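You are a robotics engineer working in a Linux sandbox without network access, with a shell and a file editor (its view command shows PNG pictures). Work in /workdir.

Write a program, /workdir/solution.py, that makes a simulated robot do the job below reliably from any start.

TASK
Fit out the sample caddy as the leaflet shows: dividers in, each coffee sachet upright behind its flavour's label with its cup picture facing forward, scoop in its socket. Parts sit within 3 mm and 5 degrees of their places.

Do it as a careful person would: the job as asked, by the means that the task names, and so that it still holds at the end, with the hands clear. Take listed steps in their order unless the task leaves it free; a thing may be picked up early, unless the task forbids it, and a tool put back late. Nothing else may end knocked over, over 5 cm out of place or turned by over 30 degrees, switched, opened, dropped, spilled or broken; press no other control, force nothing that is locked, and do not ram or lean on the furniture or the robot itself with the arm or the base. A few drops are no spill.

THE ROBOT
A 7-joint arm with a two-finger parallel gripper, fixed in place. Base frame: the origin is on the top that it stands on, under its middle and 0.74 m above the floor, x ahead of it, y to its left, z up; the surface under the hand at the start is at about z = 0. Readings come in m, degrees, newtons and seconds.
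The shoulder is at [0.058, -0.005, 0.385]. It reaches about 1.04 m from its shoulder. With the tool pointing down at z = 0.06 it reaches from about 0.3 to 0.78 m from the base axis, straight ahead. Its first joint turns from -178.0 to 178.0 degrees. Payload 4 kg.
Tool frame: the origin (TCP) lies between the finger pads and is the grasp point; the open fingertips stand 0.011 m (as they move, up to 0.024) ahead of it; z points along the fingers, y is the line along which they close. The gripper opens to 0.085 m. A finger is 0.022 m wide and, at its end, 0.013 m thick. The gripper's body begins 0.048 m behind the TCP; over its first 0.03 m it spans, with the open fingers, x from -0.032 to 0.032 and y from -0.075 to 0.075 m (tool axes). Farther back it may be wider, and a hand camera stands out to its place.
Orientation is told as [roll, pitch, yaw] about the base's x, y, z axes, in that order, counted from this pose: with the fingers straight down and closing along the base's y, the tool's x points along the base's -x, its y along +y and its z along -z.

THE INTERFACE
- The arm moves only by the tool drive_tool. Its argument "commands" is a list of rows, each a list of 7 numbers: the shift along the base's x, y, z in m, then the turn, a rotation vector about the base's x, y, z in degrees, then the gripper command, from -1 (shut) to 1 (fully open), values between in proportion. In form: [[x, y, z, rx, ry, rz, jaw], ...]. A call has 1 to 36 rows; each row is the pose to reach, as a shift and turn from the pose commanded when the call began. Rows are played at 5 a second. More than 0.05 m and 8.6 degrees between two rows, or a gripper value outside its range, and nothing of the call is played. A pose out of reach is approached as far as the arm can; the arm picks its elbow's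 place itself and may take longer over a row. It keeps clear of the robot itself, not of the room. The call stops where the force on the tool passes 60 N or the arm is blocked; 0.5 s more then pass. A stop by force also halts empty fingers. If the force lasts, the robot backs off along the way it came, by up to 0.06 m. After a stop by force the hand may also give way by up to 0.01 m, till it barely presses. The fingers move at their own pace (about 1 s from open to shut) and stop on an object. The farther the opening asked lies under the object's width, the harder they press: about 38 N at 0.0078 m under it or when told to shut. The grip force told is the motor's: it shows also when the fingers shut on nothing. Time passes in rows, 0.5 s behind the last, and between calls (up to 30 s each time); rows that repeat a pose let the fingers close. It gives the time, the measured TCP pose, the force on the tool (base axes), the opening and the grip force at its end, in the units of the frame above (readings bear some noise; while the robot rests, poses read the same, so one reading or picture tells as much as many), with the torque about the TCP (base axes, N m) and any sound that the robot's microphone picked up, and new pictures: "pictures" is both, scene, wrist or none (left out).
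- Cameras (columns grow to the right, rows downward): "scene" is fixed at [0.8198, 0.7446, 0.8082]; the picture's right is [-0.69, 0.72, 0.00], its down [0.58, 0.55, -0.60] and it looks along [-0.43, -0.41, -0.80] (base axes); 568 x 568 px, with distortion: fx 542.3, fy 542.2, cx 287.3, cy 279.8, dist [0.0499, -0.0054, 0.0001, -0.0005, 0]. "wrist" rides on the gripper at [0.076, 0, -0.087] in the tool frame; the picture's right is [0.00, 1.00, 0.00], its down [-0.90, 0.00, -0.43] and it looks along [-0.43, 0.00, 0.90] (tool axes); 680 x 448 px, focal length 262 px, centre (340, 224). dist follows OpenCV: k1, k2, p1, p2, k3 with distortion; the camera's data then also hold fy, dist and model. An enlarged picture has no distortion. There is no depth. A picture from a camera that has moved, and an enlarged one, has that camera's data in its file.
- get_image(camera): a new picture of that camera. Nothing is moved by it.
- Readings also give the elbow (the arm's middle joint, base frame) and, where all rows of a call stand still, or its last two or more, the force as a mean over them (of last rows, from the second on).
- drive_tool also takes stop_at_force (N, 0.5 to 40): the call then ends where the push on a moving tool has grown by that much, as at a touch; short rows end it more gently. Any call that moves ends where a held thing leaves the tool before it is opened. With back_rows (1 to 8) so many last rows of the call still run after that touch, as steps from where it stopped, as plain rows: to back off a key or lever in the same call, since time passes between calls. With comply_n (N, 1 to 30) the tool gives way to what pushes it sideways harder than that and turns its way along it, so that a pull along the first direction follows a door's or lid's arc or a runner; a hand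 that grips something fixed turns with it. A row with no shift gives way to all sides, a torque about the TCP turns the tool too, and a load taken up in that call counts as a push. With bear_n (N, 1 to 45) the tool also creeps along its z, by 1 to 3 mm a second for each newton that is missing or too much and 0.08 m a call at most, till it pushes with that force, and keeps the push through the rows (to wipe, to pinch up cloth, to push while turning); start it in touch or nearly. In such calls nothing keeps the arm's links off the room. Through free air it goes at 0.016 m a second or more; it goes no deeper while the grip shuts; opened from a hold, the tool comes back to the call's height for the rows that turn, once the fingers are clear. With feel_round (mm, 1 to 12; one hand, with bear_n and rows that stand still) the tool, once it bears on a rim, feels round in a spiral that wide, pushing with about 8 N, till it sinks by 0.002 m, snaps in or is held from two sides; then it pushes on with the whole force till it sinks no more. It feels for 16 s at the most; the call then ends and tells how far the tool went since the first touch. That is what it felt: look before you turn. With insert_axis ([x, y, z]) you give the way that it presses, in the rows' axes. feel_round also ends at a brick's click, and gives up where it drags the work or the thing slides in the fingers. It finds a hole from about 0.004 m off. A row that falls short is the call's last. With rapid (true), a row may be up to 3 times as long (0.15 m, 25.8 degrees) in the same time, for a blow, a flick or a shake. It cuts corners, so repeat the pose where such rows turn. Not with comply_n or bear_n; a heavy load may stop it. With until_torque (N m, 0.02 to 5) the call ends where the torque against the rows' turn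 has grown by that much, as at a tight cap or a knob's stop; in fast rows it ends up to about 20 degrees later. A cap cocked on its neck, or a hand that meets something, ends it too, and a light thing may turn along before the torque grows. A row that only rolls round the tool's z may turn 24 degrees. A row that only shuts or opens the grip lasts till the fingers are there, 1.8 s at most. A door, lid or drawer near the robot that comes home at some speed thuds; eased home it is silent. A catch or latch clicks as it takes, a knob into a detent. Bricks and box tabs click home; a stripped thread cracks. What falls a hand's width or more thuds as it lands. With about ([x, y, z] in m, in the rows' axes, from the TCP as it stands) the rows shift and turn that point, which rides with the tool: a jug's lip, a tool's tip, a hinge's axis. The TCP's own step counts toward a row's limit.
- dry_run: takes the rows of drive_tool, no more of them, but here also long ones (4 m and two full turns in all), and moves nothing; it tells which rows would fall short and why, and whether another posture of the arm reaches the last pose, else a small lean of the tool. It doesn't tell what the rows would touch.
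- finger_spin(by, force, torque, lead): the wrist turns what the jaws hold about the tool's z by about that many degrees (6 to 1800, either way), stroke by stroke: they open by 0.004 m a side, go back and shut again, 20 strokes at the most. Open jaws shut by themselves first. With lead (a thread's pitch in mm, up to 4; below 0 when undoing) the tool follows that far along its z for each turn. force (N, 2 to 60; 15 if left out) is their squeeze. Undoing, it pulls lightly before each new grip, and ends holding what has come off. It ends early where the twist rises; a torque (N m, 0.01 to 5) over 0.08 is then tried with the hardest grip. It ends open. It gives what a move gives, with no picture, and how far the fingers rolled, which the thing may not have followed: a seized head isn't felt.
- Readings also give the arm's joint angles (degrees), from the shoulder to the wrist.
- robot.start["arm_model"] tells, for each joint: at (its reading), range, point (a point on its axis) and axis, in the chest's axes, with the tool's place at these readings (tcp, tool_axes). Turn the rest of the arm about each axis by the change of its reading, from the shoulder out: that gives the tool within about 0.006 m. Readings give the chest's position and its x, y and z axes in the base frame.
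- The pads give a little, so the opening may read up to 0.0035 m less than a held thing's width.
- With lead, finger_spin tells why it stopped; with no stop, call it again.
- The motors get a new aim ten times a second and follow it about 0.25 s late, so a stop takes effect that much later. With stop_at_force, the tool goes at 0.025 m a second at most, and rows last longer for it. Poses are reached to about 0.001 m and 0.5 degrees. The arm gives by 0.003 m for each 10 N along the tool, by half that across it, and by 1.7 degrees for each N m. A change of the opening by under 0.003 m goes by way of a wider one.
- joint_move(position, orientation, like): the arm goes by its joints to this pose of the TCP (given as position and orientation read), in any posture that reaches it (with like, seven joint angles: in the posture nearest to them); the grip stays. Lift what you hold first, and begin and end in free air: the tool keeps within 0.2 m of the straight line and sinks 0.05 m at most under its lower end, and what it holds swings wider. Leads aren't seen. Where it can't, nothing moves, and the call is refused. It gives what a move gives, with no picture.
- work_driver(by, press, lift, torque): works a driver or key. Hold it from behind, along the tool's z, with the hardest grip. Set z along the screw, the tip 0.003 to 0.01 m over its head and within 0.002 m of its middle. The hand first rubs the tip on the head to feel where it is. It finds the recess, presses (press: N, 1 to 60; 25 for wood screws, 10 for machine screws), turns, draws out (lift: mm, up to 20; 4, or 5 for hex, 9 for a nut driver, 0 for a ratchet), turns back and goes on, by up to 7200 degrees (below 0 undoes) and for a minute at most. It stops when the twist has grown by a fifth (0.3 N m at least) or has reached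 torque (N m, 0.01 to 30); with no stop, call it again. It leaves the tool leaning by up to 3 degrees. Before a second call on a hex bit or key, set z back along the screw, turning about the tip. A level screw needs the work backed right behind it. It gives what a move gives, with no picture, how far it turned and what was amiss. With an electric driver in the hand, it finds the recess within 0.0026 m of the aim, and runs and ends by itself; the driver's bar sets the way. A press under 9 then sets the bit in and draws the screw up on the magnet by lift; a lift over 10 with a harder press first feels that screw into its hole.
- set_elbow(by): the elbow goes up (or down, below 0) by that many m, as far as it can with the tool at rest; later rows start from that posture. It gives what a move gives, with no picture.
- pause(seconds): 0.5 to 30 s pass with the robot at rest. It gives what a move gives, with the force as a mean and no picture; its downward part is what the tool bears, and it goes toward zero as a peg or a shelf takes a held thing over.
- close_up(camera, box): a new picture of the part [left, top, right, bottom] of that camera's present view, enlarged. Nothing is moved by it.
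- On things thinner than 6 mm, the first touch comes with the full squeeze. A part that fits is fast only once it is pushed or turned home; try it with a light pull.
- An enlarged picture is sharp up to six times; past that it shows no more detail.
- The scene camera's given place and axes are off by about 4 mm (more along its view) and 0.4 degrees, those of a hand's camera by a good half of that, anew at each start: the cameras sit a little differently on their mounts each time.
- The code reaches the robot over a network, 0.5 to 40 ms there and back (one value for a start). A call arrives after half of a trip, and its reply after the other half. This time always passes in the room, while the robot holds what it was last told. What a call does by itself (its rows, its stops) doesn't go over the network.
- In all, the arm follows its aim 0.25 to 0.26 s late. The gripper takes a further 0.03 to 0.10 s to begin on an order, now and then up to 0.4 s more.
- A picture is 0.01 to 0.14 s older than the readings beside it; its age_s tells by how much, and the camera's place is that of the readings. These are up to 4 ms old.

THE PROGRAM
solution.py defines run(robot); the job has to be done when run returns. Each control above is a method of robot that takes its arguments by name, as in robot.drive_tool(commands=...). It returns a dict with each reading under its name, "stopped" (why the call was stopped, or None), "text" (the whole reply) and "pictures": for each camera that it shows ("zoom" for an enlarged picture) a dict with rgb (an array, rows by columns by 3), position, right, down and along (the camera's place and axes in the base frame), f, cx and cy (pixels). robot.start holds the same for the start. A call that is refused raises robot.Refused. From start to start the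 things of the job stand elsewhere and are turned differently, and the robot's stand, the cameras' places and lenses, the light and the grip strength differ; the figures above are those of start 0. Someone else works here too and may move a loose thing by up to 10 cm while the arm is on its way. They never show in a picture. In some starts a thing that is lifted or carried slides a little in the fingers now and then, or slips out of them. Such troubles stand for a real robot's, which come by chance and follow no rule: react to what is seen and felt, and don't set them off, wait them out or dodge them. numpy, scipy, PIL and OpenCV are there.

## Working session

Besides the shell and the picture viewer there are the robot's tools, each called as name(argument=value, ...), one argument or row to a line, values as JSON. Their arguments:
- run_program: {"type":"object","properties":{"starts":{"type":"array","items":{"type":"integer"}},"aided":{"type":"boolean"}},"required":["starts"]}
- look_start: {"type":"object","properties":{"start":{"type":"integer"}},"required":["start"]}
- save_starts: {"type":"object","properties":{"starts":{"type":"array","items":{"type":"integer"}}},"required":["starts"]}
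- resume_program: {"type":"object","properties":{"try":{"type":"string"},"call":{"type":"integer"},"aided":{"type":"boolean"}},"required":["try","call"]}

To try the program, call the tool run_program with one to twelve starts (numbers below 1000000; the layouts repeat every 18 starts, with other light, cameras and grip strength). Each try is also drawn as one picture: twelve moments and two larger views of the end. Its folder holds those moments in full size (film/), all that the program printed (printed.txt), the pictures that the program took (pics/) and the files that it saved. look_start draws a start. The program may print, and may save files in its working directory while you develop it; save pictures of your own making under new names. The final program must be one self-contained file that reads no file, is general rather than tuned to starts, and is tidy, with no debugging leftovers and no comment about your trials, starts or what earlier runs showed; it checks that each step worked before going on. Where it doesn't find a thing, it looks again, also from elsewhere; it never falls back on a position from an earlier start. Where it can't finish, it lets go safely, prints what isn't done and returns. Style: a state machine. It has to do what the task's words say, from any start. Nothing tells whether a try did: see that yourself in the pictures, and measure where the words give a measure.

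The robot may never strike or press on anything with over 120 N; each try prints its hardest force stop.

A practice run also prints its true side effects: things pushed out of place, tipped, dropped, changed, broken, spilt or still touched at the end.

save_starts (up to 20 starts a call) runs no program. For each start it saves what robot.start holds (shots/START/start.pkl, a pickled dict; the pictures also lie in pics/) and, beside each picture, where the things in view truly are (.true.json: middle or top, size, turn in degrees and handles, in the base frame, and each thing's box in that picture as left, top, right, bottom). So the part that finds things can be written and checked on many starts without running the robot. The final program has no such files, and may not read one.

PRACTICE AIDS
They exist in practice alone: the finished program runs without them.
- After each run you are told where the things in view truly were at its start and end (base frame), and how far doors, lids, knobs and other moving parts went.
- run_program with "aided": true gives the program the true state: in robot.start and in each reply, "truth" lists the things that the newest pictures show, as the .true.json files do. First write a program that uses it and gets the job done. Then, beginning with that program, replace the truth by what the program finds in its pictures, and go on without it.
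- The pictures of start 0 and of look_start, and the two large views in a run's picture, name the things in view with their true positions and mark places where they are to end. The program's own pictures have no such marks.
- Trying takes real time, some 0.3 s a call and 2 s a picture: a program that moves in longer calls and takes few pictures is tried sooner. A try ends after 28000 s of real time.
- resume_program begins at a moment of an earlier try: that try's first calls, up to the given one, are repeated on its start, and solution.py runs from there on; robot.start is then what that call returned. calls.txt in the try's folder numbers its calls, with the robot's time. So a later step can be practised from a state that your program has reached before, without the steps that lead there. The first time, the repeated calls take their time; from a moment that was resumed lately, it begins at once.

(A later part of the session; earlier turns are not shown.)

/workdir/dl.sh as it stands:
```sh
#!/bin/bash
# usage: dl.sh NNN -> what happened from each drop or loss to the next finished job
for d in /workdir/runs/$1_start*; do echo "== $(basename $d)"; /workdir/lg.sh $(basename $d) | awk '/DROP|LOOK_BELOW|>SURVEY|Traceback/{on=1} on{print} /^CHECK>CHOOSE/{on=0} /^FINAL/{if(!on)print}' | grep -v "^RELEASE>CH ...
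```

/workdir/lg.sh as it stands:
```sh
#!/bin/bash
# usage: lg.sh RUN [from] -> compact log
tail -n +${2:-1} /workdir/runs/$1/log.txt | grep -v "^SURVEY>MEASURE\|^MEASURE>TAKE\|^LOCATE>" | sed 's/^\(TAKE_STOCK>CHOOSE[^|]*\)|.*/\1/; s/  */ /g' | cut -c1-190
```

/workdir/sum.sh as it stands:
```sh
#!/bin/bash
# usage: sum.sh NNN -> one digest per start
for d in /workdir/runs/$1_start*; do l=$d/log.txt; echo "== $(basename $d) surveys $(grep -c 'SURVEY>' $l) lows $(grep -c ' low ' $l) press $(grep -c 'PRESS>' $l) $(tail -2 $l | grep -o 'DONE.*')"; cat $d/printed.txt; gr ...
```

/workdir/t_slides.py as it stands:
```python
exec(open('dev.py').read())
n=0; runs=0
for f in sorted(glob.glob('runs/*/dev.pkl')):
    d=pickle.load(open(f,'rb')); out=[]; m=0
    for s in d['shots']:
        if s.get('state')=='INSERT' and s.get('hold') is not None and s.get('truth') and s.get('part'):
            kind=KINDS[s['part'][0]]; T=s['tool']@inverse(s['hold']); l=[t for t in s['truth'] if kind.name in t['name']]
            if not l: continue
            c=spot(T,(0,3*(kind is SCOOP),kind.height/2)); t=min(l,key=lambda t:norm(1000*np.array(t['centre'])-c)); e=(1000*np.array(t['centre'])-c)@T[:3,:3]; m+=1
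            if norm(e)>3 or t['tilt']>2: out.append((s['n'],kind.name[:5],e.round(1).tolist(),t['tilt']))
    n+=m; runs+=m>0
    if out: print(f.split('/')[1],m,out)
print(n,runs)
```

run_program(
  starts=[149,155,126,127,129,133],
  aided=true,
)

```text
start 149: the program ran to its end; ended at 997 s after 524 calls; force stops 0; side effects: none; picture: runs/034_start149/film.png
truly, at the start (base frame, m): long divider middle [0.36, 0.295, 0.036], turned 180.0 degrees; long divider middle [0.36, 0.245, 0.036], turned 180.0 degrees; short divider middle [0.665, 0.43, 0.036], turned -90.0 degrees; short divider middle [0.665, 0.29, 0.036], turned -90.0 degrees; medium roast sachet middle [0.565, 0.25, 0.058], turned 180.0 degrees; medium roast sachet middle [0.145, 0.415, 0.058], turned 180.0 degrees; medium roast sachet middle [0.565, 0.415, 0.058], turned 0.0 degrees; chocolate sachet middle [0.565, 0.47, 0.058], turned 180.0 degrees; chocolate sachet middle [0.145, 0.36, 0.058], turned 0.0 degrees; chocolate sachet middle [0.565, 0.305, 0.058], turned 180.0 degrees; vanilla nut sachet middle [0.565, 0.36, 0.058], turned 180.0 degrees; vanilla nut sachet middle [0.145, 0.305, 0.058], turned 180.0 degrees; vanilla nut sachet middle [0.145, 0.47, 0.058], turned 180.0 degrees; coffee scoop middle [0.077, 0.429, 0.017], turned -174.0 degrees; burp cloth middle [-0.123, 0.392, 0.019]; sample caddy middle [0.349, 0.435, 0.034], turned 180.0 degrees
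truly, at the end (base frame, m): long divider middle [0.365, 0.422, 0.042], turned 180.0 degrees; long divider middle [0.365, 0.447, 0.042], turned 180.0 degrees; short divider middle [0.327, 0.435, 0.042], turned 90.0 degrees; short divider middle [0.403, 0.435, 0.042], turned -90.0 degrees; medium roast sachet middle [0.441, 0.435, 0.064], turned 179.0 degrees; medium roast sachet middle [0.441, 0.408, 0.064], turned -180.0 degrees; medium roast sachet middle [0.442, 0.46, 0.064], turned 180.0 degrees; chocolate sachet middle [0.364, 0.435, 0.064], turned 180.0 degrees; chocolate sachet middle [0.367, 0.461, 0.064], turned 179.0 degrees; chocolate sachet middle [0.365, 0.408, 0.064], turned 180.0 degrees; vanilla nut sachet middle [0.29, 0.409, 0.064], turned 180.0 degrees; vanilla nut sachet middle [0.289, 0.461, 0.064], turned 180.0 degrees; vanilla nut sachet middle [0.288, 0.434, 0.064], turned 180.0 degrees; coffee scoop middle [0.228, 0.432, 0.069], turned 180.0 degrees; sample caddy middle [0.349, 0.435, 0.034], turned 180.0 degrees; caddy board middle [0.36, 0.36, 0.019], turned 180.0 degrees

start 155: the program ran to its end; ended at 787 s after 428 calls; force stops 0; side effects: none; picture: runs/034_start155/film.png
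truly, at the start (base frame, m): long divider middle [0.295, 0.44, 0.036], turned 90.0 degrees; long divider middle [0.245, 0.44, 0.036], turned 90.0 degrees; short divider middle [0.43, 0.135, 0.036], turned -180.0 degrees; short divider middle [0.29, 0.135, 0.036], turned -180.0 degrees; medium roast sachet middle [0.25, 0.235, 0.058], turned 90.0 degrees; medium roast sachet middle [0.415, 0.655, 0.058], turned 90.0 degrees; medium roast sachet middle [0.415, 0.235, 0.058], turned -90.0 degrees; chocolate sachet middle [0.47, 0.235, 0.058], turned 90.0 degrees; chocolate sachet middle [0.36, 0.655, 0.058], turned -90.0 degrees; chocolate sachet middle [0.305, 0.235, 0.058], turned 90.0 degrees; vanilla nut sachet middle [0.36, 0.235, 0.058], turned 90.0 degrees; vanilla nut sachet middle [0.305, 0.655, 0.058], turned 90.0 degrees; vanilla nut sachet middle [0.47, 0.655, 0.058], turned 90.0 degrees; coffee scoop middle [0.409, 0.725, 0.017], turned -78.0 degrees; sample caddy middle [0.435, 0.451, 0.034], turned 90.0 degrees; caddy board middle [0.36, 0.44, 0.019], turned 90.0 degrees
truly, at the end (base frame, m): long divider middle [0.421, 0.435, 0.042], turned 90.0 degrees; long divider middle [0.448, 0.435, 0.042], turned 90.0 degrees; short divider middle [0.434, 0.473, 0.042], turned -179.0 degrees; short divider middle [0.435, 0.397, 0.042], turned -180.0 degrees; medium roast sachet middle [0.433, 0.358, 0.064], turned 90.0 degrees; medium roast sachet middle [0.46, 0.358, 0.064], turned 91.0 degrees; medium roast sachet middle [0.408, 0.358, 0.064], turned 90.0 degrees; chocolate sachet middle [0.408, 0.434, 0.064], turned 90.0 degrees; chocolate sachet middle [0.46, 0.434, 0.064], turned 90.0 degrees; chocolate sachet middle [0.435, 0.434, 0.064], turned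 90.0 degrees; vanilla nut sachet middle [0.433, 0.51, 0.064], turned 90.0 degrees; vanilla nut sachet middle [0.408, 0.51, 0.064], turned 90.0 degrees; vanilla nut sachet middle [0.46, 0.511, 0.064], turned 90.0 degrees; coffee scoop middle [0.43, 0.572, 0.069], turned 91.0 degrees; sample caddy middle [0.434, 0.451, 0.034], turned 90.0 degrees; caddy board middle [0.36, 0.44, 0.019], turned 90.0 degrees

start 126: the program ran to its end; ended at 703 s after 400 calls; force stops 0; side effects: none; picture: runs/034_start126/film.png
truly, at the start (base frame, m): long divider middle [0.41, 0.295, 0.036], turned 180.0 degrees; long divider middle [0.41, 0.245, 0.036], turned 180.0 degrees; short divider middle [0.715, 0.43, 0.036], turned -90.0 degrees; short divider middle [0.715, 0.29, 0.036], turned -90.0 degrees; medium roast sachet middle [0.615, 0.25, 0.058], turned 180.0 degrees; medium roast sachet middle [0.195, 0.415, 0.058], turned 180.0 degrees; medium roast sachet middle [0.615, 0.415, 0.058], turned 0.0 degrees; chocolate sachet middle [0.615, 0.47, 0.058], turned 180.0 degrees; chocolate sachet middle [0.195, 0.36, 0.058], turned 0.0 degrees; chocolate sachet middle [0.615, 0.305, 0.058], turned 180.0 degrees; vanilla nut sachet middle [0.615, 0.36, 0.058], turned 180.0 degrees; vanilla nut sachet middle [0.195, 0.305, 0.058], turned 180.0 degrees; vanilla nut sachet middle [0.195, 0.47, 0.058], turned 180.0 degrees; coffee scoop middle [0.1, 0.407, 0.063], turned 180.0 degrees; caddy leaflet middle [0.43, 0.073, 0.133], turned 178.0 degrees
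truly, at the end (base frame, m): long divider middle [0.415, 0.422, 0.042], turned -180.0 degrees; long divider middle [0.415, 0.448, 0.042], turned -180.0 degrees; short divider middle [0.377, 0.435, 0.042], turned 90.0 degrees; short divider middle [0.453, 0.435, 0.042], turned -89.0 degrees; medium roast sachet middle [0.492, 0.435, 0.064], turned -180.0 degrees; medium roast sachet middle [0.492, 0.41, 0.064], turned -180.0 degrees; medium roast sachet middle [0.49, 0.461, 0.064], turned -180.0 degrees; chocolate sachet middle [0.415, 0.433, 0.064], turned -180.0 degrees; chocolate sachet middle [0.415, 0.461, 0.064], turned -180.0 degrees; chocolate sachet middle [0.416, 0.409, 0.064], turned -180.0 degrees; vanilla nut sachet middle [0.34, 0.407, 0.064], turned -180.0 degrees; vanilla nut sachet middle [0.339, 0.461, 0.064], turned -180.0 degrees; vanilla nut sachet middle [0.339, 0.435, 0.064], turned -180.0 degrees; coffee scoop middle [0.279, 0.431, 0.069], turned -180.0 degrees; sample caddy middle [0.4, 0.435, 0.034], turned -180.0 degrees; caddy board middle [0.41, 0.36, 0.019], turned 180.0 degrees

start 127: the program ran to its end; ended at 706 s after 397 calls; force stops 0; side effects: none; picture: runs/034_start127/film.png
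truly, at the start (base frame, m): long divider middle [0.463, -0.046, 0.036], turned 135.0 degrees; long divider middle [0.428, -0.081, 0.036], turned 135.0 degrees; short divider middle [0.774, -0.166, 0.036], turned -135.0 degrees; short divider middle [0.675, -0.265, 0.036], turned -135.0 degrees; medium roast sachet middle [0.576, -0.223, 0.058], turned 135.0 degrees; medium roast sachet middle [0.396, 0.191, 0.058], turned 135.0 degrees; medium roast sachet middle [0.693, -0.106, 0.058], turned -45.0 degrees; chocolate sachet middle [0.732, -0.067, 0.058], turned 135.0 degrees; chocolate sachet middle [0.357, 0.152, 0.058], turned -45.0 degrees; chocolate sachet middle [0.615, -0.184, 0.058], turned 135.0 degrees; vanilla nut sachet middle [0.654, -0.145, 0.058], turned 135.0 degrees; vanilla nut sachet middle [0.318, 0.113, 0.058], turned 135.0 degrees; vanilla nut sachet middle [0.435, 0.23, 0.058], turned 135.0 degrees; coffee scoop middle [0.323, 0.253, 0.063], turned 135.0 degrees; burp cloth middle [0.19, 0.365, 0.019]; sample caddy middle [0.554, 0.061, 0.034], turned 135.0 degrees
truly, at the end (base frame, m): long divider middle [0.557, 0.041, 0.042], turned 135.0 degrees; long divider middle [0.575, 0.059, 0.042], turned 135.0 degrees; short divider middle [0.539, 0.077, 0.042], turned 45.0 degrees; short divider middle [0.593, 0.023, 0.042], turned -135.0 degrees; medium roast sachet middle [0.601, -0.022, 0.064], turned 135.0 degrees; medium roast sachet middle [0.638, 0.016, 0.064], turned 135.0 degrees; medium roast sachet middle [0.618, -0.003, 0.064], turned 135.0 degrees; chocolate sachet middle [0.567, 0.051, 0.064], turned 135.0 degrees; chocolate sachet middle [0.583, 0.07, 0.064], turned 135.0 degrees; chocolate sachet middle [0.548, 0.031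, 0.064], turned 135.0 degrees; vanilla nut sachet middle [0.511, 0.104, 0.064], turned 135.0 degrees; vanilla nut sachet middle [0.531, 0.122, 0.064], turned 135.0 degrees; vanilla nut sachet middle [0.493, 0.085, 0.064], turned 135.0 degrees; coffee scoop middle [0.466, 0.144, 0.069], turned 136.0 degrees; sample caddy middle [0.554, 0.062, 0.034], turned 135.0 degrees; caddy board middle [0.509, 0.0, 0.019], turned 135.0 degrees

start 129: the program ran to its end; ended at 554 s after 317 calls; force stops 0; side effects: none; picture: runs/034_start129/film.png
truly, at the start (base frame, m): long divider middle [0.41, 0.295, 0.036], turned -180.0 degrees; long divider middle [0.41, 0.245, 0.036], turned -180.0 degrees; short divider middle [0.715, 0.43, 0.036], turned -90.0 degrees; short divider middle [0.715, 0.29, 0.036], turned -90.0 degrees; medium roast sachet middle [0.615, 0.25, 0.058], turned 180.0 degrees; medium roast sachet middle [0.195, 0.415, 0.058], turned 180.0 degrees; medium roast sachet middle [0.615, 0.415, 0.058], turned 0.0 degrees; chocolate sachet middle [0.615, 0.47, 0.058], turned 180.0 degrees; chocolate sachet middle [0.195, 0.36, 0.058], turned 0.0 degrees; chocolate sachet middle [0.615, 0.305, 0.058], turned 180.0 degrees; vanilla nut sachet middle [0.615, 0.36, 0.058], turned 180.0 degrees; vanilla nut sachet middle [0.195, 0.305, 0.058], turned 180.0 degrees; vanilla nut sachet middle [0.195, 0.47, 0.058], turned 180.0 degrees; coffee scoop middle [0.1, 0.407, 0.063], turned -180.0 degrees; caddy leaflet middle [0.473, 0.03, 0.133], turned 171.0 degrees; caddy board middle [0.41, 0.36, 0.019], turned -180.0 degrees
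truly, at the end (base frame, m): long divider middle [0.416, 0.422, 0.042], turned -180.0 degrees; long divider middle [0.416, 0.448, 0.042], turned 180.0 degrees; short divider middle [0.377, 0.435, 0.042], turned 90.0 degrees; short divider middle [0.454, 0.435, 0.042], turned -91.0 degrees; medium roast sachet middle [0.491, 0.435, 0.064], turned 180.0 degrees; medium roast sachet middle [0.491, 0.409, 0.064], turned -180.0 degrees; medium roast sachet middle [0.493, 0.461, 0.064], turned -180.0 degrees; chocolate sachet middle [0.415, 0.435, 0.064], turned 180.0 degrees; chocolate sachet middle [0.418, 0.461, 0.064], turned 180.0 degrees; chocolate sachet middle [0.415, 0.409, 0.064], turned 180.0 degrees; vanilla nut sachet middle [0.338, 0.409, 0.064], turned 180.0 degrees; vanilla nut sachet middle [0.339, 0.461, 0.064], turned 180.0 degrees; vanilla nut sachet middle [0.34, 0.435, 0.064], turned -180.0 degrees; coffee scoop middle [0.279, 0.431, 0.069], turned -180.0 degrees; sample caddy middle [0.399, 0.435, 0.034], turned 180.0 degrees; caddy board middle [0.41, 0.36, 0.019], turned 180.0 degrees

start 133: the program ran to its end; ended at 1095 s after 664 calls; force stops 0; side effects: none; picture: runs/034_start133/film.png
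truly, at the start (base frame, m): long divider middle [0.31, 0.245, 0.036], turned 180.0 degrees; long divider middle [0.31, 0.195, 0.036], turned 180.0 degrees; short divider middle [0.615, 0.38, 0.036], turned -90.0 degrees; short divider middle [0.615, 0.24, 0.036], turned -90.0 degrees; medium roast sachet middle [0.515, 0.2, 0.058], turned 180.0 degrees; medium roast sachet middle [0.095, 0.365, 0.058], turned 180.0 degrees; medium roast sachet middle [0.515, 0.365, 0.058], turned 0.0 degrees; chocolate sachet middle [0.515, 0.42, 0.058], turned 180.0 degrees; chocolate sachet middle [0.095, 0.31, 0.058], turned 0.0 degrees; chocolate sachet middle [0.515, 0.255, 0.058], turned 180.0 degrees; vanilla nut sachet middle [0.515, 0.31, 0.058], turned 180.0 degrees; vanilla nut sachet middle [0.095, 0.255, 0.058], turned 180.0 degrees; vanilla nut sachet middle [0.095, 0.42, 0.058], turned 180.0 degrees; coffee scoop middle [0.0, 0.357, 0.063], turned 180.0 degrees; sample caddy middle [0.299, 0.385, 0.034], turned 180.0 degrees; caddy board middle [0.31, 0.31, 0.019], turned 180.0 degrees
truly, at the end (base frame, m): long divider middle [0.315, 0.373, 0.042], turned 180.0 degrees; long divider middle [0.315, 0.399, 0.042], turned 0.0 degrees; short divider middle [0.353, 0.386, 0.042], turned -90.0 degrees; short divider middle [0.277, 0.386, 0.042], turned -91.0 degrees; medium roast sachet middle [0.391, 0.36, 0.064], turned 180.0 degrees; medium roast sachet middle [0.39, 0.412, 0.064], turned -180.0 degrees; medium roast sachet middle [0.391, 0.385, 0.064], turned -180.0 degrees; chocolate sachet middle [0.316, 0.384, 0.064], turned 180.0 degrees; chocolate sachet middle [0.316, 0.412, 0.064], turned -180.0 degrees; chocolate sachet middle [0.316, 0.359, 0.064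], turned -180.0 degrees; vanilla nut sachet middle [0.238, 0.359, 0.064], turned 180.0 degrees; vanilla nut sachet middle [0.239, 0.411, 0.064], turned -180.0 degrees; vanilla nut sachet middle [0.239, 0.386, 0.064], turned 180.0 degrees; coffee scoop middle [0.177, 0.382, 0.069], turned 179.0 degrees; sample caddy middle [0.299, 0.386, 0.034], turned 180.0 degrees; caddy board middle [0.31, 0.31, 0.019], turned 180.0 degrees
```

```bash
cd /workdir; ./sum.sh 034; ./dl.sh 034 | head -150
```

```text
== 034_start126 surveys 2 lows 17 press 2 DONE #397 t701 cpu0
LOOK_BELOW>SURVEY #41 t86 cpu0
CHECK>GRASP #256 t471 cpu0 true-est [-2.1  1.6  0. ] -0.0 0 ADJ [-1.   2.2  0.  -0.2  0. ]
FINAL 1.0/0 1.0/0 1.0/1 1.0/0 1.0/0 0.0/0 2.0/0 0.0/0 2.2/0 1.0/0 2.0/0 1.0/0 1.0/0 1.1/0 rss 392 caddy [ -6.7 -75.2   0.    0.    0. ]
== 034_start127 surveys 2 lows 19 press 2 DONE #394 t704 cpu0
LOOK_BELOW>SURVEY #205 t345 cpu0
FINAL 1.0/0 1.0/0 1.2/0 0.8/0 0.7/0 1.7/0 1.1/0 1.1/0 1.7/0 0.7/0 0.9/0 1.2/0 1.3/0 1.6/1 rss 394 caddy [ -4.9 -74.8   0.    0.1   0. ]
== 034_start129 surveys 1 lows 15 press 2 DONE #314 t552 cpu0
FINAL 1.0/0 1.0/0 1.0/1 0.0/0 0.0/0 0.0/0 1.0/0 0.0/0 0.0/0 1.0/0 2.0/0 3.0/0 0.0/0 1.5/0 rss 306 caddy [ -6.5 -75.6   0.   -0.1   0. ]
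== 034_start133 surveys 5 lows 40 press 2 DONE #661 t1093 cpu0
INSERT>PUT_BACK #194 t265 cpu1
RELEASE>SURVEY #247 t325 cpu0
CHOOSE>SURVEY #270 t358 cpu1 long divider front grooves detour [  1.9 114.5   0.  179.9   0. ]
GRASP>SURVEY #305 t451 cpu0 w 72.4 [ 11.  67. -16.  74.  -1.  82. -23.]
CHOOSE>SURVEY #336 t510 cpu1 long divider front grooves
    ! drive_tool 385 None None time: 618.4
    ! drive_tool 386 None None time: 621.5
    ! joint_move 387 None None  [ 52.8  17.1  -7.5  99.    2.5  63.8 122.3]
FINAL 0.0/0 0.0/0 0.0/0 0.0/1 0.0/0 1.4/0 1.4/0 1.0/0 2.2/0 0.0/0 1.0/0 1.0/0 1.0/0 1.5/1 rss 417 caddy [ -3.5 -76.6   0.   -0.    0. ]
== 034_start149 surveys 5 lows 18 press 2 DONE #521 t995 cpu0
LOOK_BELOW>SURVEY #169 t303 cpu0
LOOK_BELOW>SURVEY #267 t494 cpu0
AIM>SURVEY #392 t740 cpu1 [278.7 -58.7   0.  -91.3   0. ] moved [0. 0. 0.] true-est [  9.7   2.1 -45.5] 97.4 90 lean 3 cost 4
AIM>SURVEY #465 t904 cpu1 [ 131.4  -73.9    6.  -135.1    0. ] moved [-0. -0. -0.] true-est [-0.3  0.1  0.5] 0.1 0 lean 0 cost 75
FINAL 0.0/0 1.0/0 0.0/0 0.0/0 1.0/0 1.0/0 1.0/0 0.0/1 1.0/0 1.4/0 1.4/0 2.0/1 0.0/0 0.5/0 rss 445 caddy [ -3.4 -75.1   0.    0.2   0. ]
== 034_start155 surveys 3 lows 16 press 2 DONE #425 t785 cpu0
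LOOK_BELOW>SURVEY #131 t248 cpu0
CHOOSE>SURVEY #326 t608 cpu0 scoop socket
FINAL 0.0/0 1.0/0 1.0/1 0.0/1 1.0/0 1.0/0 1.0/0 1.4/0 1.4/0 1.4/0 1.0/1 1.0/0 0.0/0 1.1/1 rss 392 caddy [ -5.6 -74.4   0.   -0.    0. ]
== 034_start126
LOOK_BELOW>SURVEY #41 t86 cpu0
TAKE_STOCK>CHOOSE #65 t135 cpu21 
CHOOSE>AIM #65 t135 long divider back grooves
AIM>GRASP #67 t160 [ 0.8 65.2 0. -180. 0. ] moved [ 0. 0. -0.] true-est [0.6 0.3 0. ] 0.0 0 ln 3 cost 6
 low [1.6 0.1 0. ] aim [-0. -0.] end 0
CHECK>CHOOSE #91 t196 true-est [-2.1 -0.4 0. ] -0.0 0
FINAL 1.0/0 1.0/0 1.0/1 1.0/0 1.0/0 0.0/0 2.0/0 0.0/0 2.2/0 1.0/0 2.0/0 1.0/0 1.0/0 1.1/0 rss 392 caddy [ -6.7 -75.2 0. 0. 0. ]
== 034_start127
LOOK_BELOW>SURVEY #205 t345 cpu0
TAKE_STOCK>CHOOSE #229 t391 cpu27 
CHOOSE>AIM #229 t391 vanilla nut sachet back row
AIM>GRASP #231 t421 [ 214.4 -109. 0. -0. 0. ] moved [-0.3 0.1 0. ] true-est [-0.3 -0.1 0. ] 0.1 0 ln 0 cost 2
 low [ 1.7 -1. 44.6] aim [0.4 0.2] end 1
 low [-1.5 1. -0.2] aim [-1.6 0.2] end 0
CHECK>CHOOSE #253 t458 true-est [-0.5 0.9 0. ] -0.1 0
FINAL 1.0/0 1.0/0 1.2/0 0.8/0 0.7/0 1.7/0 1.1/0 1.1/0 1.7/0 0.7/0 0.9/0 1.2/0 1.3/0 1.6/1 rss 394 caddy [ -4.9 -74.8 0. 0.1 0. ]
== 034_start129
FINAL 1.0/0 1.0/0 1.0/1 0.0/0 0.0/0 0.0/0 1.0/0 0.0/0 0.0/0 1.0/0 2.0/0 3.0/0 0.0/0 1.5/0 rss 306 caddy [ -6.5 -75.6 0. -0.1 0. ]
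== 034_start133
RELEASE>SURVEY #247 t325 cpu0
TAKE_STOCK>CHOOSE #270 t358 cpu34 
CHOOSE>SURVEY #270 t358 long divider front grooves detour [ 1.9 114.5 0. 179.9 0. ]
TAKE_STOCK>CHOOSE #293 t422 cpu10 
CHOOSE>AIM #293 t422 long divider front grooves detour [-52.9 -33.7 114.1 -89.9 90. ]
AIM>GRASP #301 t441 [ 3.4 148.6 18.5 -179.8 91. ] moved [-0.1 -0.7 -0. ] true-est [-1. 2. -0.7] -0.1 90 ln 45 cost 474
GRASP>SURVEY #305 t451 w 72.4 [ 11. 67. -16. 74. -1. 82. -23.]
TAKE_STOCK>CHOOSE #328 t484 cpu16 
CHOOSE>AIM #328 t484 long divider front grooves detour [-52.1 -33.9 114.1 -90.1 90. ]
AIM>CHOOSE #336 t510 cpu2
CHOOSE>SURVEY #336 t510 long divider front grooves
TAKE_STOCK>CHOOSE #360 t557 cpu16 
CHOOSE>AIM #360 t557 long divider front grooves detour [-52. -35. 114.1 -90. 90. ]
AIM>GRASP #368 t581 [ 4.5 147.4 18.7 -180. 91.5] moved [-0.1 -0.8 -0.2] true-est [-1.1 2. -0.9] -0.1 90 ln 37 cost 433
 low [ 0.8 0.9 -0.8] aim [0. 0.] end 0
RELEASE>GRASP #384 t614 cpu0
 ! drive_tool 385 None None time: 618.4
position: [0.3103, 0.3183, 0.2613]
orientation: [-6.8, -37.5, 57.9]
force: [-0.9, -0.1, -0.4]
torque: [0.0, 0.02, 0.05]
width: 0.0244
fing [ 77.5 13.3 25.5 145. -176.5 14.9 -2.7]
 ! drive_tool 386 None None time: 621.5
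position: [0.3096, 0.318, 0.3327]
orientation: [-7.0, -37.4, 57.8]
force: [-0.3, 0.0, -0.4]
torque: [0.02, 0.03, 0.0]
width: 0.0244
finger [ 176.5 2.7 126.8 138.1 -176.5 -5.7 1.7]
 ! joint_move 387 None None [ 52.8 17.1 -7.5 99. 2.5 63.8 122.3]
 low [1.2 0.5 1.1] aim [ 0.6 -0.2] end 0
CHECK>CHOOSE #414 t675 true-est [0.5 0.4 0. ] -0.0 0
FINAL 0.0/0 0.0/0 0.0/0 0.0/1 0.0/0 1.4/0 1.4/0 1.0/0 2.2/0 0.0/0 1.0/0 1.0/0 1.0/0 1.5/1 rss 417 caddy [ -3.5 -76.6 0. -0. 0. ]
== 034_start149
LOOK_BELOW>SURVEY #169 t303 cpu0
TAKE_STOCK>CHOOSE #193 t345 cpu35 
CHOOSE>AIM #193 t345 chocolate sachet back row
AIM>GRASP #195 t378 [-204.7 54.8 -0. 0.1 0. ] moved [ 0.4 -1.3 0.1] true-est [0.2 0.7 0. ] 0.0 0 ln 0 cost 2
 low [ 0.2 -0.2 -0.2] aim [0.5 0. ] end 0
CHECK>CHOOSE #212 t407 true-est [0.4 0. 0. ] 0.0 0
LOOK_BELOW>SURVEY #267 t494 cpu0
TAKE_STOCK>CHOOSE #290 t534 cpu22 
CHOOSE>AIM #290 t534 chocolate sachet middle row
AIM>GRASP #292 t559 [-204.1 -110. 0. 0.3 0. ] moved [0.5 0.2 0.1] true-est [-0.4 -0.1 -0. ] -0.3 0 ln 3 cost 9
 low [ 1. -0.1 -0.2] aim [0.3 0.3] end 0
CHECK>CHOOSE #309 t589 true-est [0.3 0.1 0. ] 0.0 0
AIM>SURVEY #392 t740 [278.7 -58.7 0. -91.3 0. ] moved [0. 0. 0.] true-est [ 9.7 2.1 -45.5] 97.4 90 ln 3 cost 4
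TAKE_STOCK>CHOOSE #415 t782 cpu42 
CHOOSE>AIM #415 t782 scoop socket detour [ 47.2 134.8 5. -60. 89.2]
AIM>GRASP #423 t819 cpu10 [277.5 -14.3 5. 6.2 89.2] moved [ 0.2 -0. 0. ] true-est [0.4 0.2 0.4] -0.2 90 ln 22 cost 279
 low [-1.3 0.8 0.7] aim [0. 0.] end 0
CHOOSE>AIM #437 t857 scoop socket detour [ 131.4 -73.9 6. -135.1 0. ]
AIM>GRASP #445 t868 [ 44.2 138.1 5. -57.6 89.2] moved [-4.3 -0. 0. ] true-est [ 0. 0.2 -0.5] 0.6 90 ln 29 cost 200
 low [0.8 0.5 0.6] aim [0.4 0.4] end 0
CHOOSE>AIM #461 t901 scoop socket
AIM>SURVEY #465 t904 [ 131.4 -73.9 6. -135.1 0. ] moved [-0. -0. -0.] true-est [-0.3 0.1 0.5] 0.1 0 ln 0 cost 75
TAKE_STOCK>CHOOSE #489 t941 
CHOOSE>AIM #489 t941 scoop socket
AIM>GRASP #499 t960 [ 134.9 -75.4 0. -126.6 0. ] moved [-5.9 8.4 6.9] true-est [ 0.3 -3.1 6.5] -8.1 0 ln 6 cost 51
 low [ 0.9 -1.5 -4.6] aim [0. 0.] end 0
CHECK>CHOOSE #520 t993 true-est [ 1.5 -0.8 0.5] 0.0 0
FINAL 0.0/0 1.0/0 0.0/0 0.0/0 1.0/0 1.0/0 1.0/0 0.0/1 1.0/0 1.4/0 1.4/0 2.0/1 0.0/0 0.5/0 rss 445 caddy [ -3.4 -75.1 0. 0.2 0. ]
== 034_start155
LOOK_BELOW>SURVEY #131 t248 cpu0
TAKE_STOCK>CHOOSE #154 t280 cpu41 
CHOOSE>AIM #154 t280 medium roast sachet back row
AIM>GRASP #156 t312 [-205.6 -55.1 0. 179.9 0. ] moved [-0.2 0.1 -0.1] true-est [ 0. 0.4 -0. ] 0.0 0 ln 0 cost 4
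 low [-0. 0.2 -0.1] aim [-0. 0.1] end 0
CHECK>CHOOSE #174 t346 true-est [0.2 0.4 0. ] -0.0 0
CHOOSE>SURVEY #326 t608 scoop socket
TAKE_STOCK>CHOOSE #349 t637 
CHOOSE>AIM #349 t637 scoop socket detour [-47.2 21.7 5. 120. 89.2]
AIM>GRASP #358 t663 [ 295.4 -102.2 5. -167.8 89.2] moved [ 0.2 -0. -0. ] true-est [-0.3 0.2 -0.8] -0.2 90 ln 22 cost 300
 low [ 0.5 1. -0.1] aim [0. 0.] end 0
CHOOSE>AIM #373 t701 scoop socket detour [131.4 -74.6 6. -15. 0. ]
AIM>GRASP #381 t714 [-46.8 18.2 5. 122.3 89.2] moved [-3.2 0. 0. ] true-est [-0.7 0.2 -0.2] -0.3 90 ln 37 cost 152
 low [ 0.1 -0.4 0.1] aim [-0. 0.] end 0
CHOOSE>AIM #397 t748 scoop socket
AIM>GRASP #399 t751 [130.6 -73.4 6. -22.1 0. ] moved [-1. 1. -7.2] true-est [-0.9 -1.4 0.5] 7.1 0 ln 3 cost 4
 low [-0.2 -0.8 0.8] aim [0. 0.] end 0
CHECK>CHOOSE #424 t784 true-est [0. 1.1 0.5] 0.9 0
FINAL 0.0/0 1.0/0 1.0/1 0.0/1 1.0/0 1.0/0 1.0/0 1.4/0 1.4/0 1.4/0 1.0/1 1.0/0 0.0/0 1.1/1 rss 392 caddy [ -5.6 -74.4 0. -0. 0. ]
```

```bash
cd /workdir && sed -n 1,45p runs/034_start133/log.txt | sed 's/|.*//' | cut -c1-130; python3 t_slides.py | grep "^03[34]"; grep -B6 -A1 "CHECK" runs/034_start129/log.txt | grep -A5 "chocolate sachet front" | cut -c1-150;  grep "CHECK>" runs/034_start129/log.txt | tail -4; for d in runs/034*; do echo $d $(ls $d/pics | grep -c png) $(grep -o "cpu[0-9]*" $d/log.txt | tr -d cpu | paste -sd+ | python3 -c "print(eval(input()))") $(stat -c %y $d/log.txt | cut -c12-19) $(stat -c %y $d/pics/000_scene.png | cut -c12-19); done
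```

```text
LOCATE>SURVEY #1 t0 cpu2
SURVEY>MEASURE #18 t18 cpu0
MEASURE>TAKE_STOCK #24 t32 cpu6 [ -6.9 -72.9   0.    0.2   0. ] [-0.2  2.5 -0.1] [ 0.7 -0.2 -3.6]
TAKE_STOCK>CHOOSE #24 t32 cpu20 
CHOOSE>AIM #24 t32 cpu0 long divider back grooves
AIM>GRASP #26 t56 cpu0 [  -2.8   66.9    0.  -179.8    0. ] moved [0.2 0.1 0.1] true-est [-1.2 -0.5 -0. ] 0.0 0 lean 12 cost 26
GRASP>CARRY #30 t64 cpu0 w 3.9 [ 66.  54.  42. 117. -59.  48.  17.]
CARRY>INSERT #32 t68 cpu0 w 3.9 [ 79.  50.  50.  97. -48.  67. -10.]
      low [ 0.8 -0.   0.9] aim [0. 0.] end 0 calls 13 F [ 0.1 -0.5  0.4] 
INSERT>RELEASE #51 t90 cpu0
RELEASE>CHECK #53 t92 cpu0
CHECK>CHOOSE #55 t96 cpu0 true-est [0.8 0.2 0. ] 0.0 0
CHOOSE>AIM #55 t96 cpu0 long divider front grooves
AIM>GRASP #58 t103 cpu0 [  -2.8  116.9    0.  -179.7    0. ] moved [ 0.  -0.2  0.1] true-est [-1.  -0.4  0. ] -0.1 0 lean 12 cost 
GRASP>CARRY #62 t111 cpu0 w 3.8 [ 60.  53.  42. 122. -61.  45.  27.]
CARRY>INSERT #64 t116 cpu0 w 3.8 [ 79.  52.  49.  93. -49.  68. -13.]
      low [ 0.5  0.1 36.1] aim [0.  0.2] end -1 calls 3 F [2.4 0.3 0.1] 
      low [ 2.  1. 50.] aim [2.  0.2] end 1 calls 4 F [-1.9  0.2  3.3] 
      low [-0.   0.2 43.2] aim [0.  0.2] end 1 calls 7 F [-1.3 -1.   0.4] 
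      low [-0.8  1.  41.3] aim [-2.   0.2] end 0 calls 10 F [-0.8 -0.2  5.1] 
      low [-0.1  1.2 41.2] aim [-2.   1.7] end 0 calls 12 F [-1.5 -0.3  6.1] 
      low [-0.5 -0.3 40.7] aim [-2.  -1.3] end 0 calls 9 F [-0.   0.9  5.5] 
      low [-0.7  1.  41.6] aim [0.5 0.2] end 1 calls 4 F [-2.4 -0.7  1.3] 
      low [-1.   0.7 41. ] aim [-1.5  0.2] end -1 calls 3 F [3.1 0.2 1.8] 
      low [ 0.9  0.1 38.1] aim [0.5 0.2] end 0 calls 5 F [-0.6  0.1  8.1] 
      low [-1.6  0.7 38.1] aim [-2.   0.2] end 0 calls 5 F [-0.3 -0.6  6. ] 
      low [ 5.3  0.3 39. ] aim [5.5 0.2] end 1 calls 3 F [-2.5  1.2  3.1] 
      low [ 3.9 -0.  38.6] aim [3.5 0.2] end 0 calls 5 F [-0.4 -0.1  5.7] 
      low [-1.4  0.7 37.7] aim [-1.5  0.2] end 0 calls 4 F [-0.5 -0.3  6. ] 
      low [ 3.   4.  38.7] aim [3.5 3.2] end 0 calls 5 F [-0.9 -0.   5.7] 
      low [ 3.9 -2.  38.6] aim [ 3.5 -2.8] end 0 calls 5 F [-0.8 -0.2  8.3] 
      low [10.5  0.2 39.3] aim [11.   0.1] end 1 calls 3 F [-1.9 -0.6  1.7] 
INSERT>PUT_BACK #194 t265 cpu1
PUT_BACK>CARRY #194 t265 cpu0
CARRY>INSERT #196 t269 cpu0 w 3.8 [ 58.  41.  38. 122. -44.  45.  12.]
      low [ 0.7  0.5 27. ] aim [0. 0.] end 0 calls 4 F [-0.4  1.5  7.9] 
      low [ 0.4  2.5 26.5] aim [-0.   1.5] end 0 calls 4 F [-0.2  0.3  7.7] 
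      low [-0.4 -1.8 26.9] aim [ 0.  -1.5] end 0 calls 4 F [0.1 0.2 5.3] 
      low [ 2.9  0.4 26.8] aim [2.5 0. ] end 0 calls 4 F [-0.2  1.1  5.1] 
      low [-2.2  0.4 26.5] aim [-2.5 -0. ] end 0 calls 5 F [-0.6  1.2  7.1] 
      low [ 5.2  1.1 26.7] aim [5. 0.] end 0 calls 4 F [-0.9  0.5  5.3] 
      low [-5.1  0.4 16.3] aim [-5. -0.] end 0 calls 4 F [-0.9  0.3  5.3] 
      low [ 0.6  4.9 14.6] aim [-0.  3.] end 0 calls 3 F [ 0.1 -1.   0.7] 
INSERT>RELEASE #245 t323 cpu0
RELEASE>SURVEY #247 t325 cpu0
033_start125 14 [(280, 'vanil', [1.2, 0.3, -4.6], 0)]
034_start126 14 [(322, 'mediu', [0.7, 0.3, -6.6], 1)]
034_start127 14 [(105, 'short', [-0.0, 0.1, -5.9], 0), (382, 'scoop', [-0.1, 0.3, -3.4], 0)]
034_start129 14 [(107, 'short', [0.1, 0.4, -3.3], 1)]
034_start133 15 [(66, 'long ', [-2.8, -0.5, -15.7], 5)]
034_start149 15 [(222, 'vanil', [0.9, 0.2, -6.5], 1), (507, 'scoop', [0.8, -0.1, 5.5], 0)]
034_start155 15 [(203, 'vanil', [0.8, -0.3, -14.1], 1)]
CHOOSE>AIM #255 t452 cpu0 chocolate sachet front row
AIM>GRASP #257 t454 cpu0 [212.6  -1.7   0.  179.9   0. ] moved [0.6 0.3 0.1] true-est [-1.  -0.8  0. ] 0.1 0 lean 6 cost 14
GRASP>CARRY #261 t461 cpu0 w 2.3 [ 47.  43. -25. 115.  24.  29.  92.]
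CARRY>INSERT #264 t471 cpu0 w 2.3 [ 66.  45.  19.  78. -10.  56. -47.]
      low [-0.6 -0.2 -0.3] aim [0.5 0.2] end 0 calls 4 F [0.2 0.1 0.1] 
INSERT>RELEASE #271 t482 cpu0
CHECK>CHOOSE #255 t452 cpu0 true-est [-1.2  0.4  0. ] -0.0 0
CHECK>CHOOSE #275 t488 cpu0 true-est [-2.2 -0.6  0. ] -0.0 0
CHECK>CHOOSE #294 t521 cpu0 true-est [0.8 0.4 0. ] -0.0 0
CHECK>CHOOSE #313 t551 cpu0 true-est [-0.2  1.4  0.5] -0.0 0
runs/034_start126 75 67 01:10:54 00:00:00
runs/034_start127 75 73 00:34:00 00:00:00
runs/034_start129 58 30 00:59:37 00:00:00
runs/034_start133 115 148 00:43:41 00:00:00
runs/034_start149 129 236 00:41:53 00:00:00
runs/034_start155 94 155 00:36:12 00:00:00
```

```bash
cd /workdir && grep -A3 "^GRASP>CARRY #37\|^GRASP>CARRY #39" runs/034_start133/log.txt | cut -c1-120; cat z_inj1.py; sed -n 383,388p runs/034_start133/calls.txt
```

```text
GRASP>CARRY #373 t593 cpu0 w 56.4 [  60.   85.   68.   96.  -66.   99. -148.]
CARRY>INSERT #376 t602 cpu0 w 56.4 [ 58.  48.  56. 137. -99.  82. -19.]
      low [ 0.8  0.9 -0.8] aim [0. 0.] end 0 calls 4 F [ 0.7 -0.7  1.2] 
INSERT>RELEASE #382 t611 cpu0
--
GRASP>CARRY #391 t640 cpu0 w 4.1 [111.  66.  19. 120.  76.  48.   6.]
CARRY>INSERT #394 t651 cpu0 w 4.1 [ 92.  40.  28. 113.  12.  23. -81.]
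      low [1.2 0.5 1.1] aim [ 0.6 -0.2] end 0 calls 13 F [ 0.1 -0.5  1. ] 
INSERT>RELEASE #410 t669 cpu0

def inject(f,P):
    carry=f.carry; rng=np.random.default_rng(int(abs(f.arm.at[0])*10)); seen=set()
    r=f.robot.pause(seconds=1); P(list(r),r['text'])
    def c():
        s=carry()
        if s is State.INSERT and f.plan.final and f.job not in seen:
            seen.add(f.job); o=np.array([rng.choice([-1,1])*rng.uniform(2,8),rng.uniform(-1,1),-rng.uniform(0,7)]); f.hold=pose(o)@f.hold; P('   inject',o)
        return s
    f.carry=c
    ts=f.take_stock
    def t():
        for j in f.jobs[7:13]: j.tries=99
        return ts()
    f.take_stock=t
383 612.5 s drive_tool
384 613.8 s drive_tool
385 618.4 s drive_tool
386 621.5 s drive_tool
387 632.4 s joint_move
388 636.0 s drive_tool
```

```bash
cd /workdir && grep -c "joint_move" runs/02[6-9]*/log.txt runs/03*/log.txt | grep -v ":0"; grep -l "  ! drive" runs/02[6-9]*/log.txt runs/03*/log.txt | while read f; do echo $f; grep -B1 "  ! drive" $f | cut -c1-110 | head -8; done
```

```text
runs/026_start69/log.txt:5
runs/031_start114/log.txt:1
runs/034_start133/log.txt:1
runs/026_start69/log.txt
GRASP>CARRY #162 t294 cpu0 w 72.8 [78. 76.  4. 57. 21. 77. 34.]
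    ! drive_tool 164 None None time: 299.2
--
PUT_BACK>CARRY #252 t428 cpu0
    ! drive_tool 254 None None time: 430.1
--
GRASP>CARRY #295 t537 cpu0 w 72.8 [80. 75.  7. 58. 19. 75. 35.]
    ! drive_tool 297 None None time: 541.8
runs/034_start133/log.txt
RELEASE>GRASP #384 t614 cpu0
    ! drive_tool 385 None None time: 618.4
--
fing [  77.5   13.3   25.5  145.  -176.5   14.9   -2.7]
    ! drive_tool 386 None None time: 621.5
```

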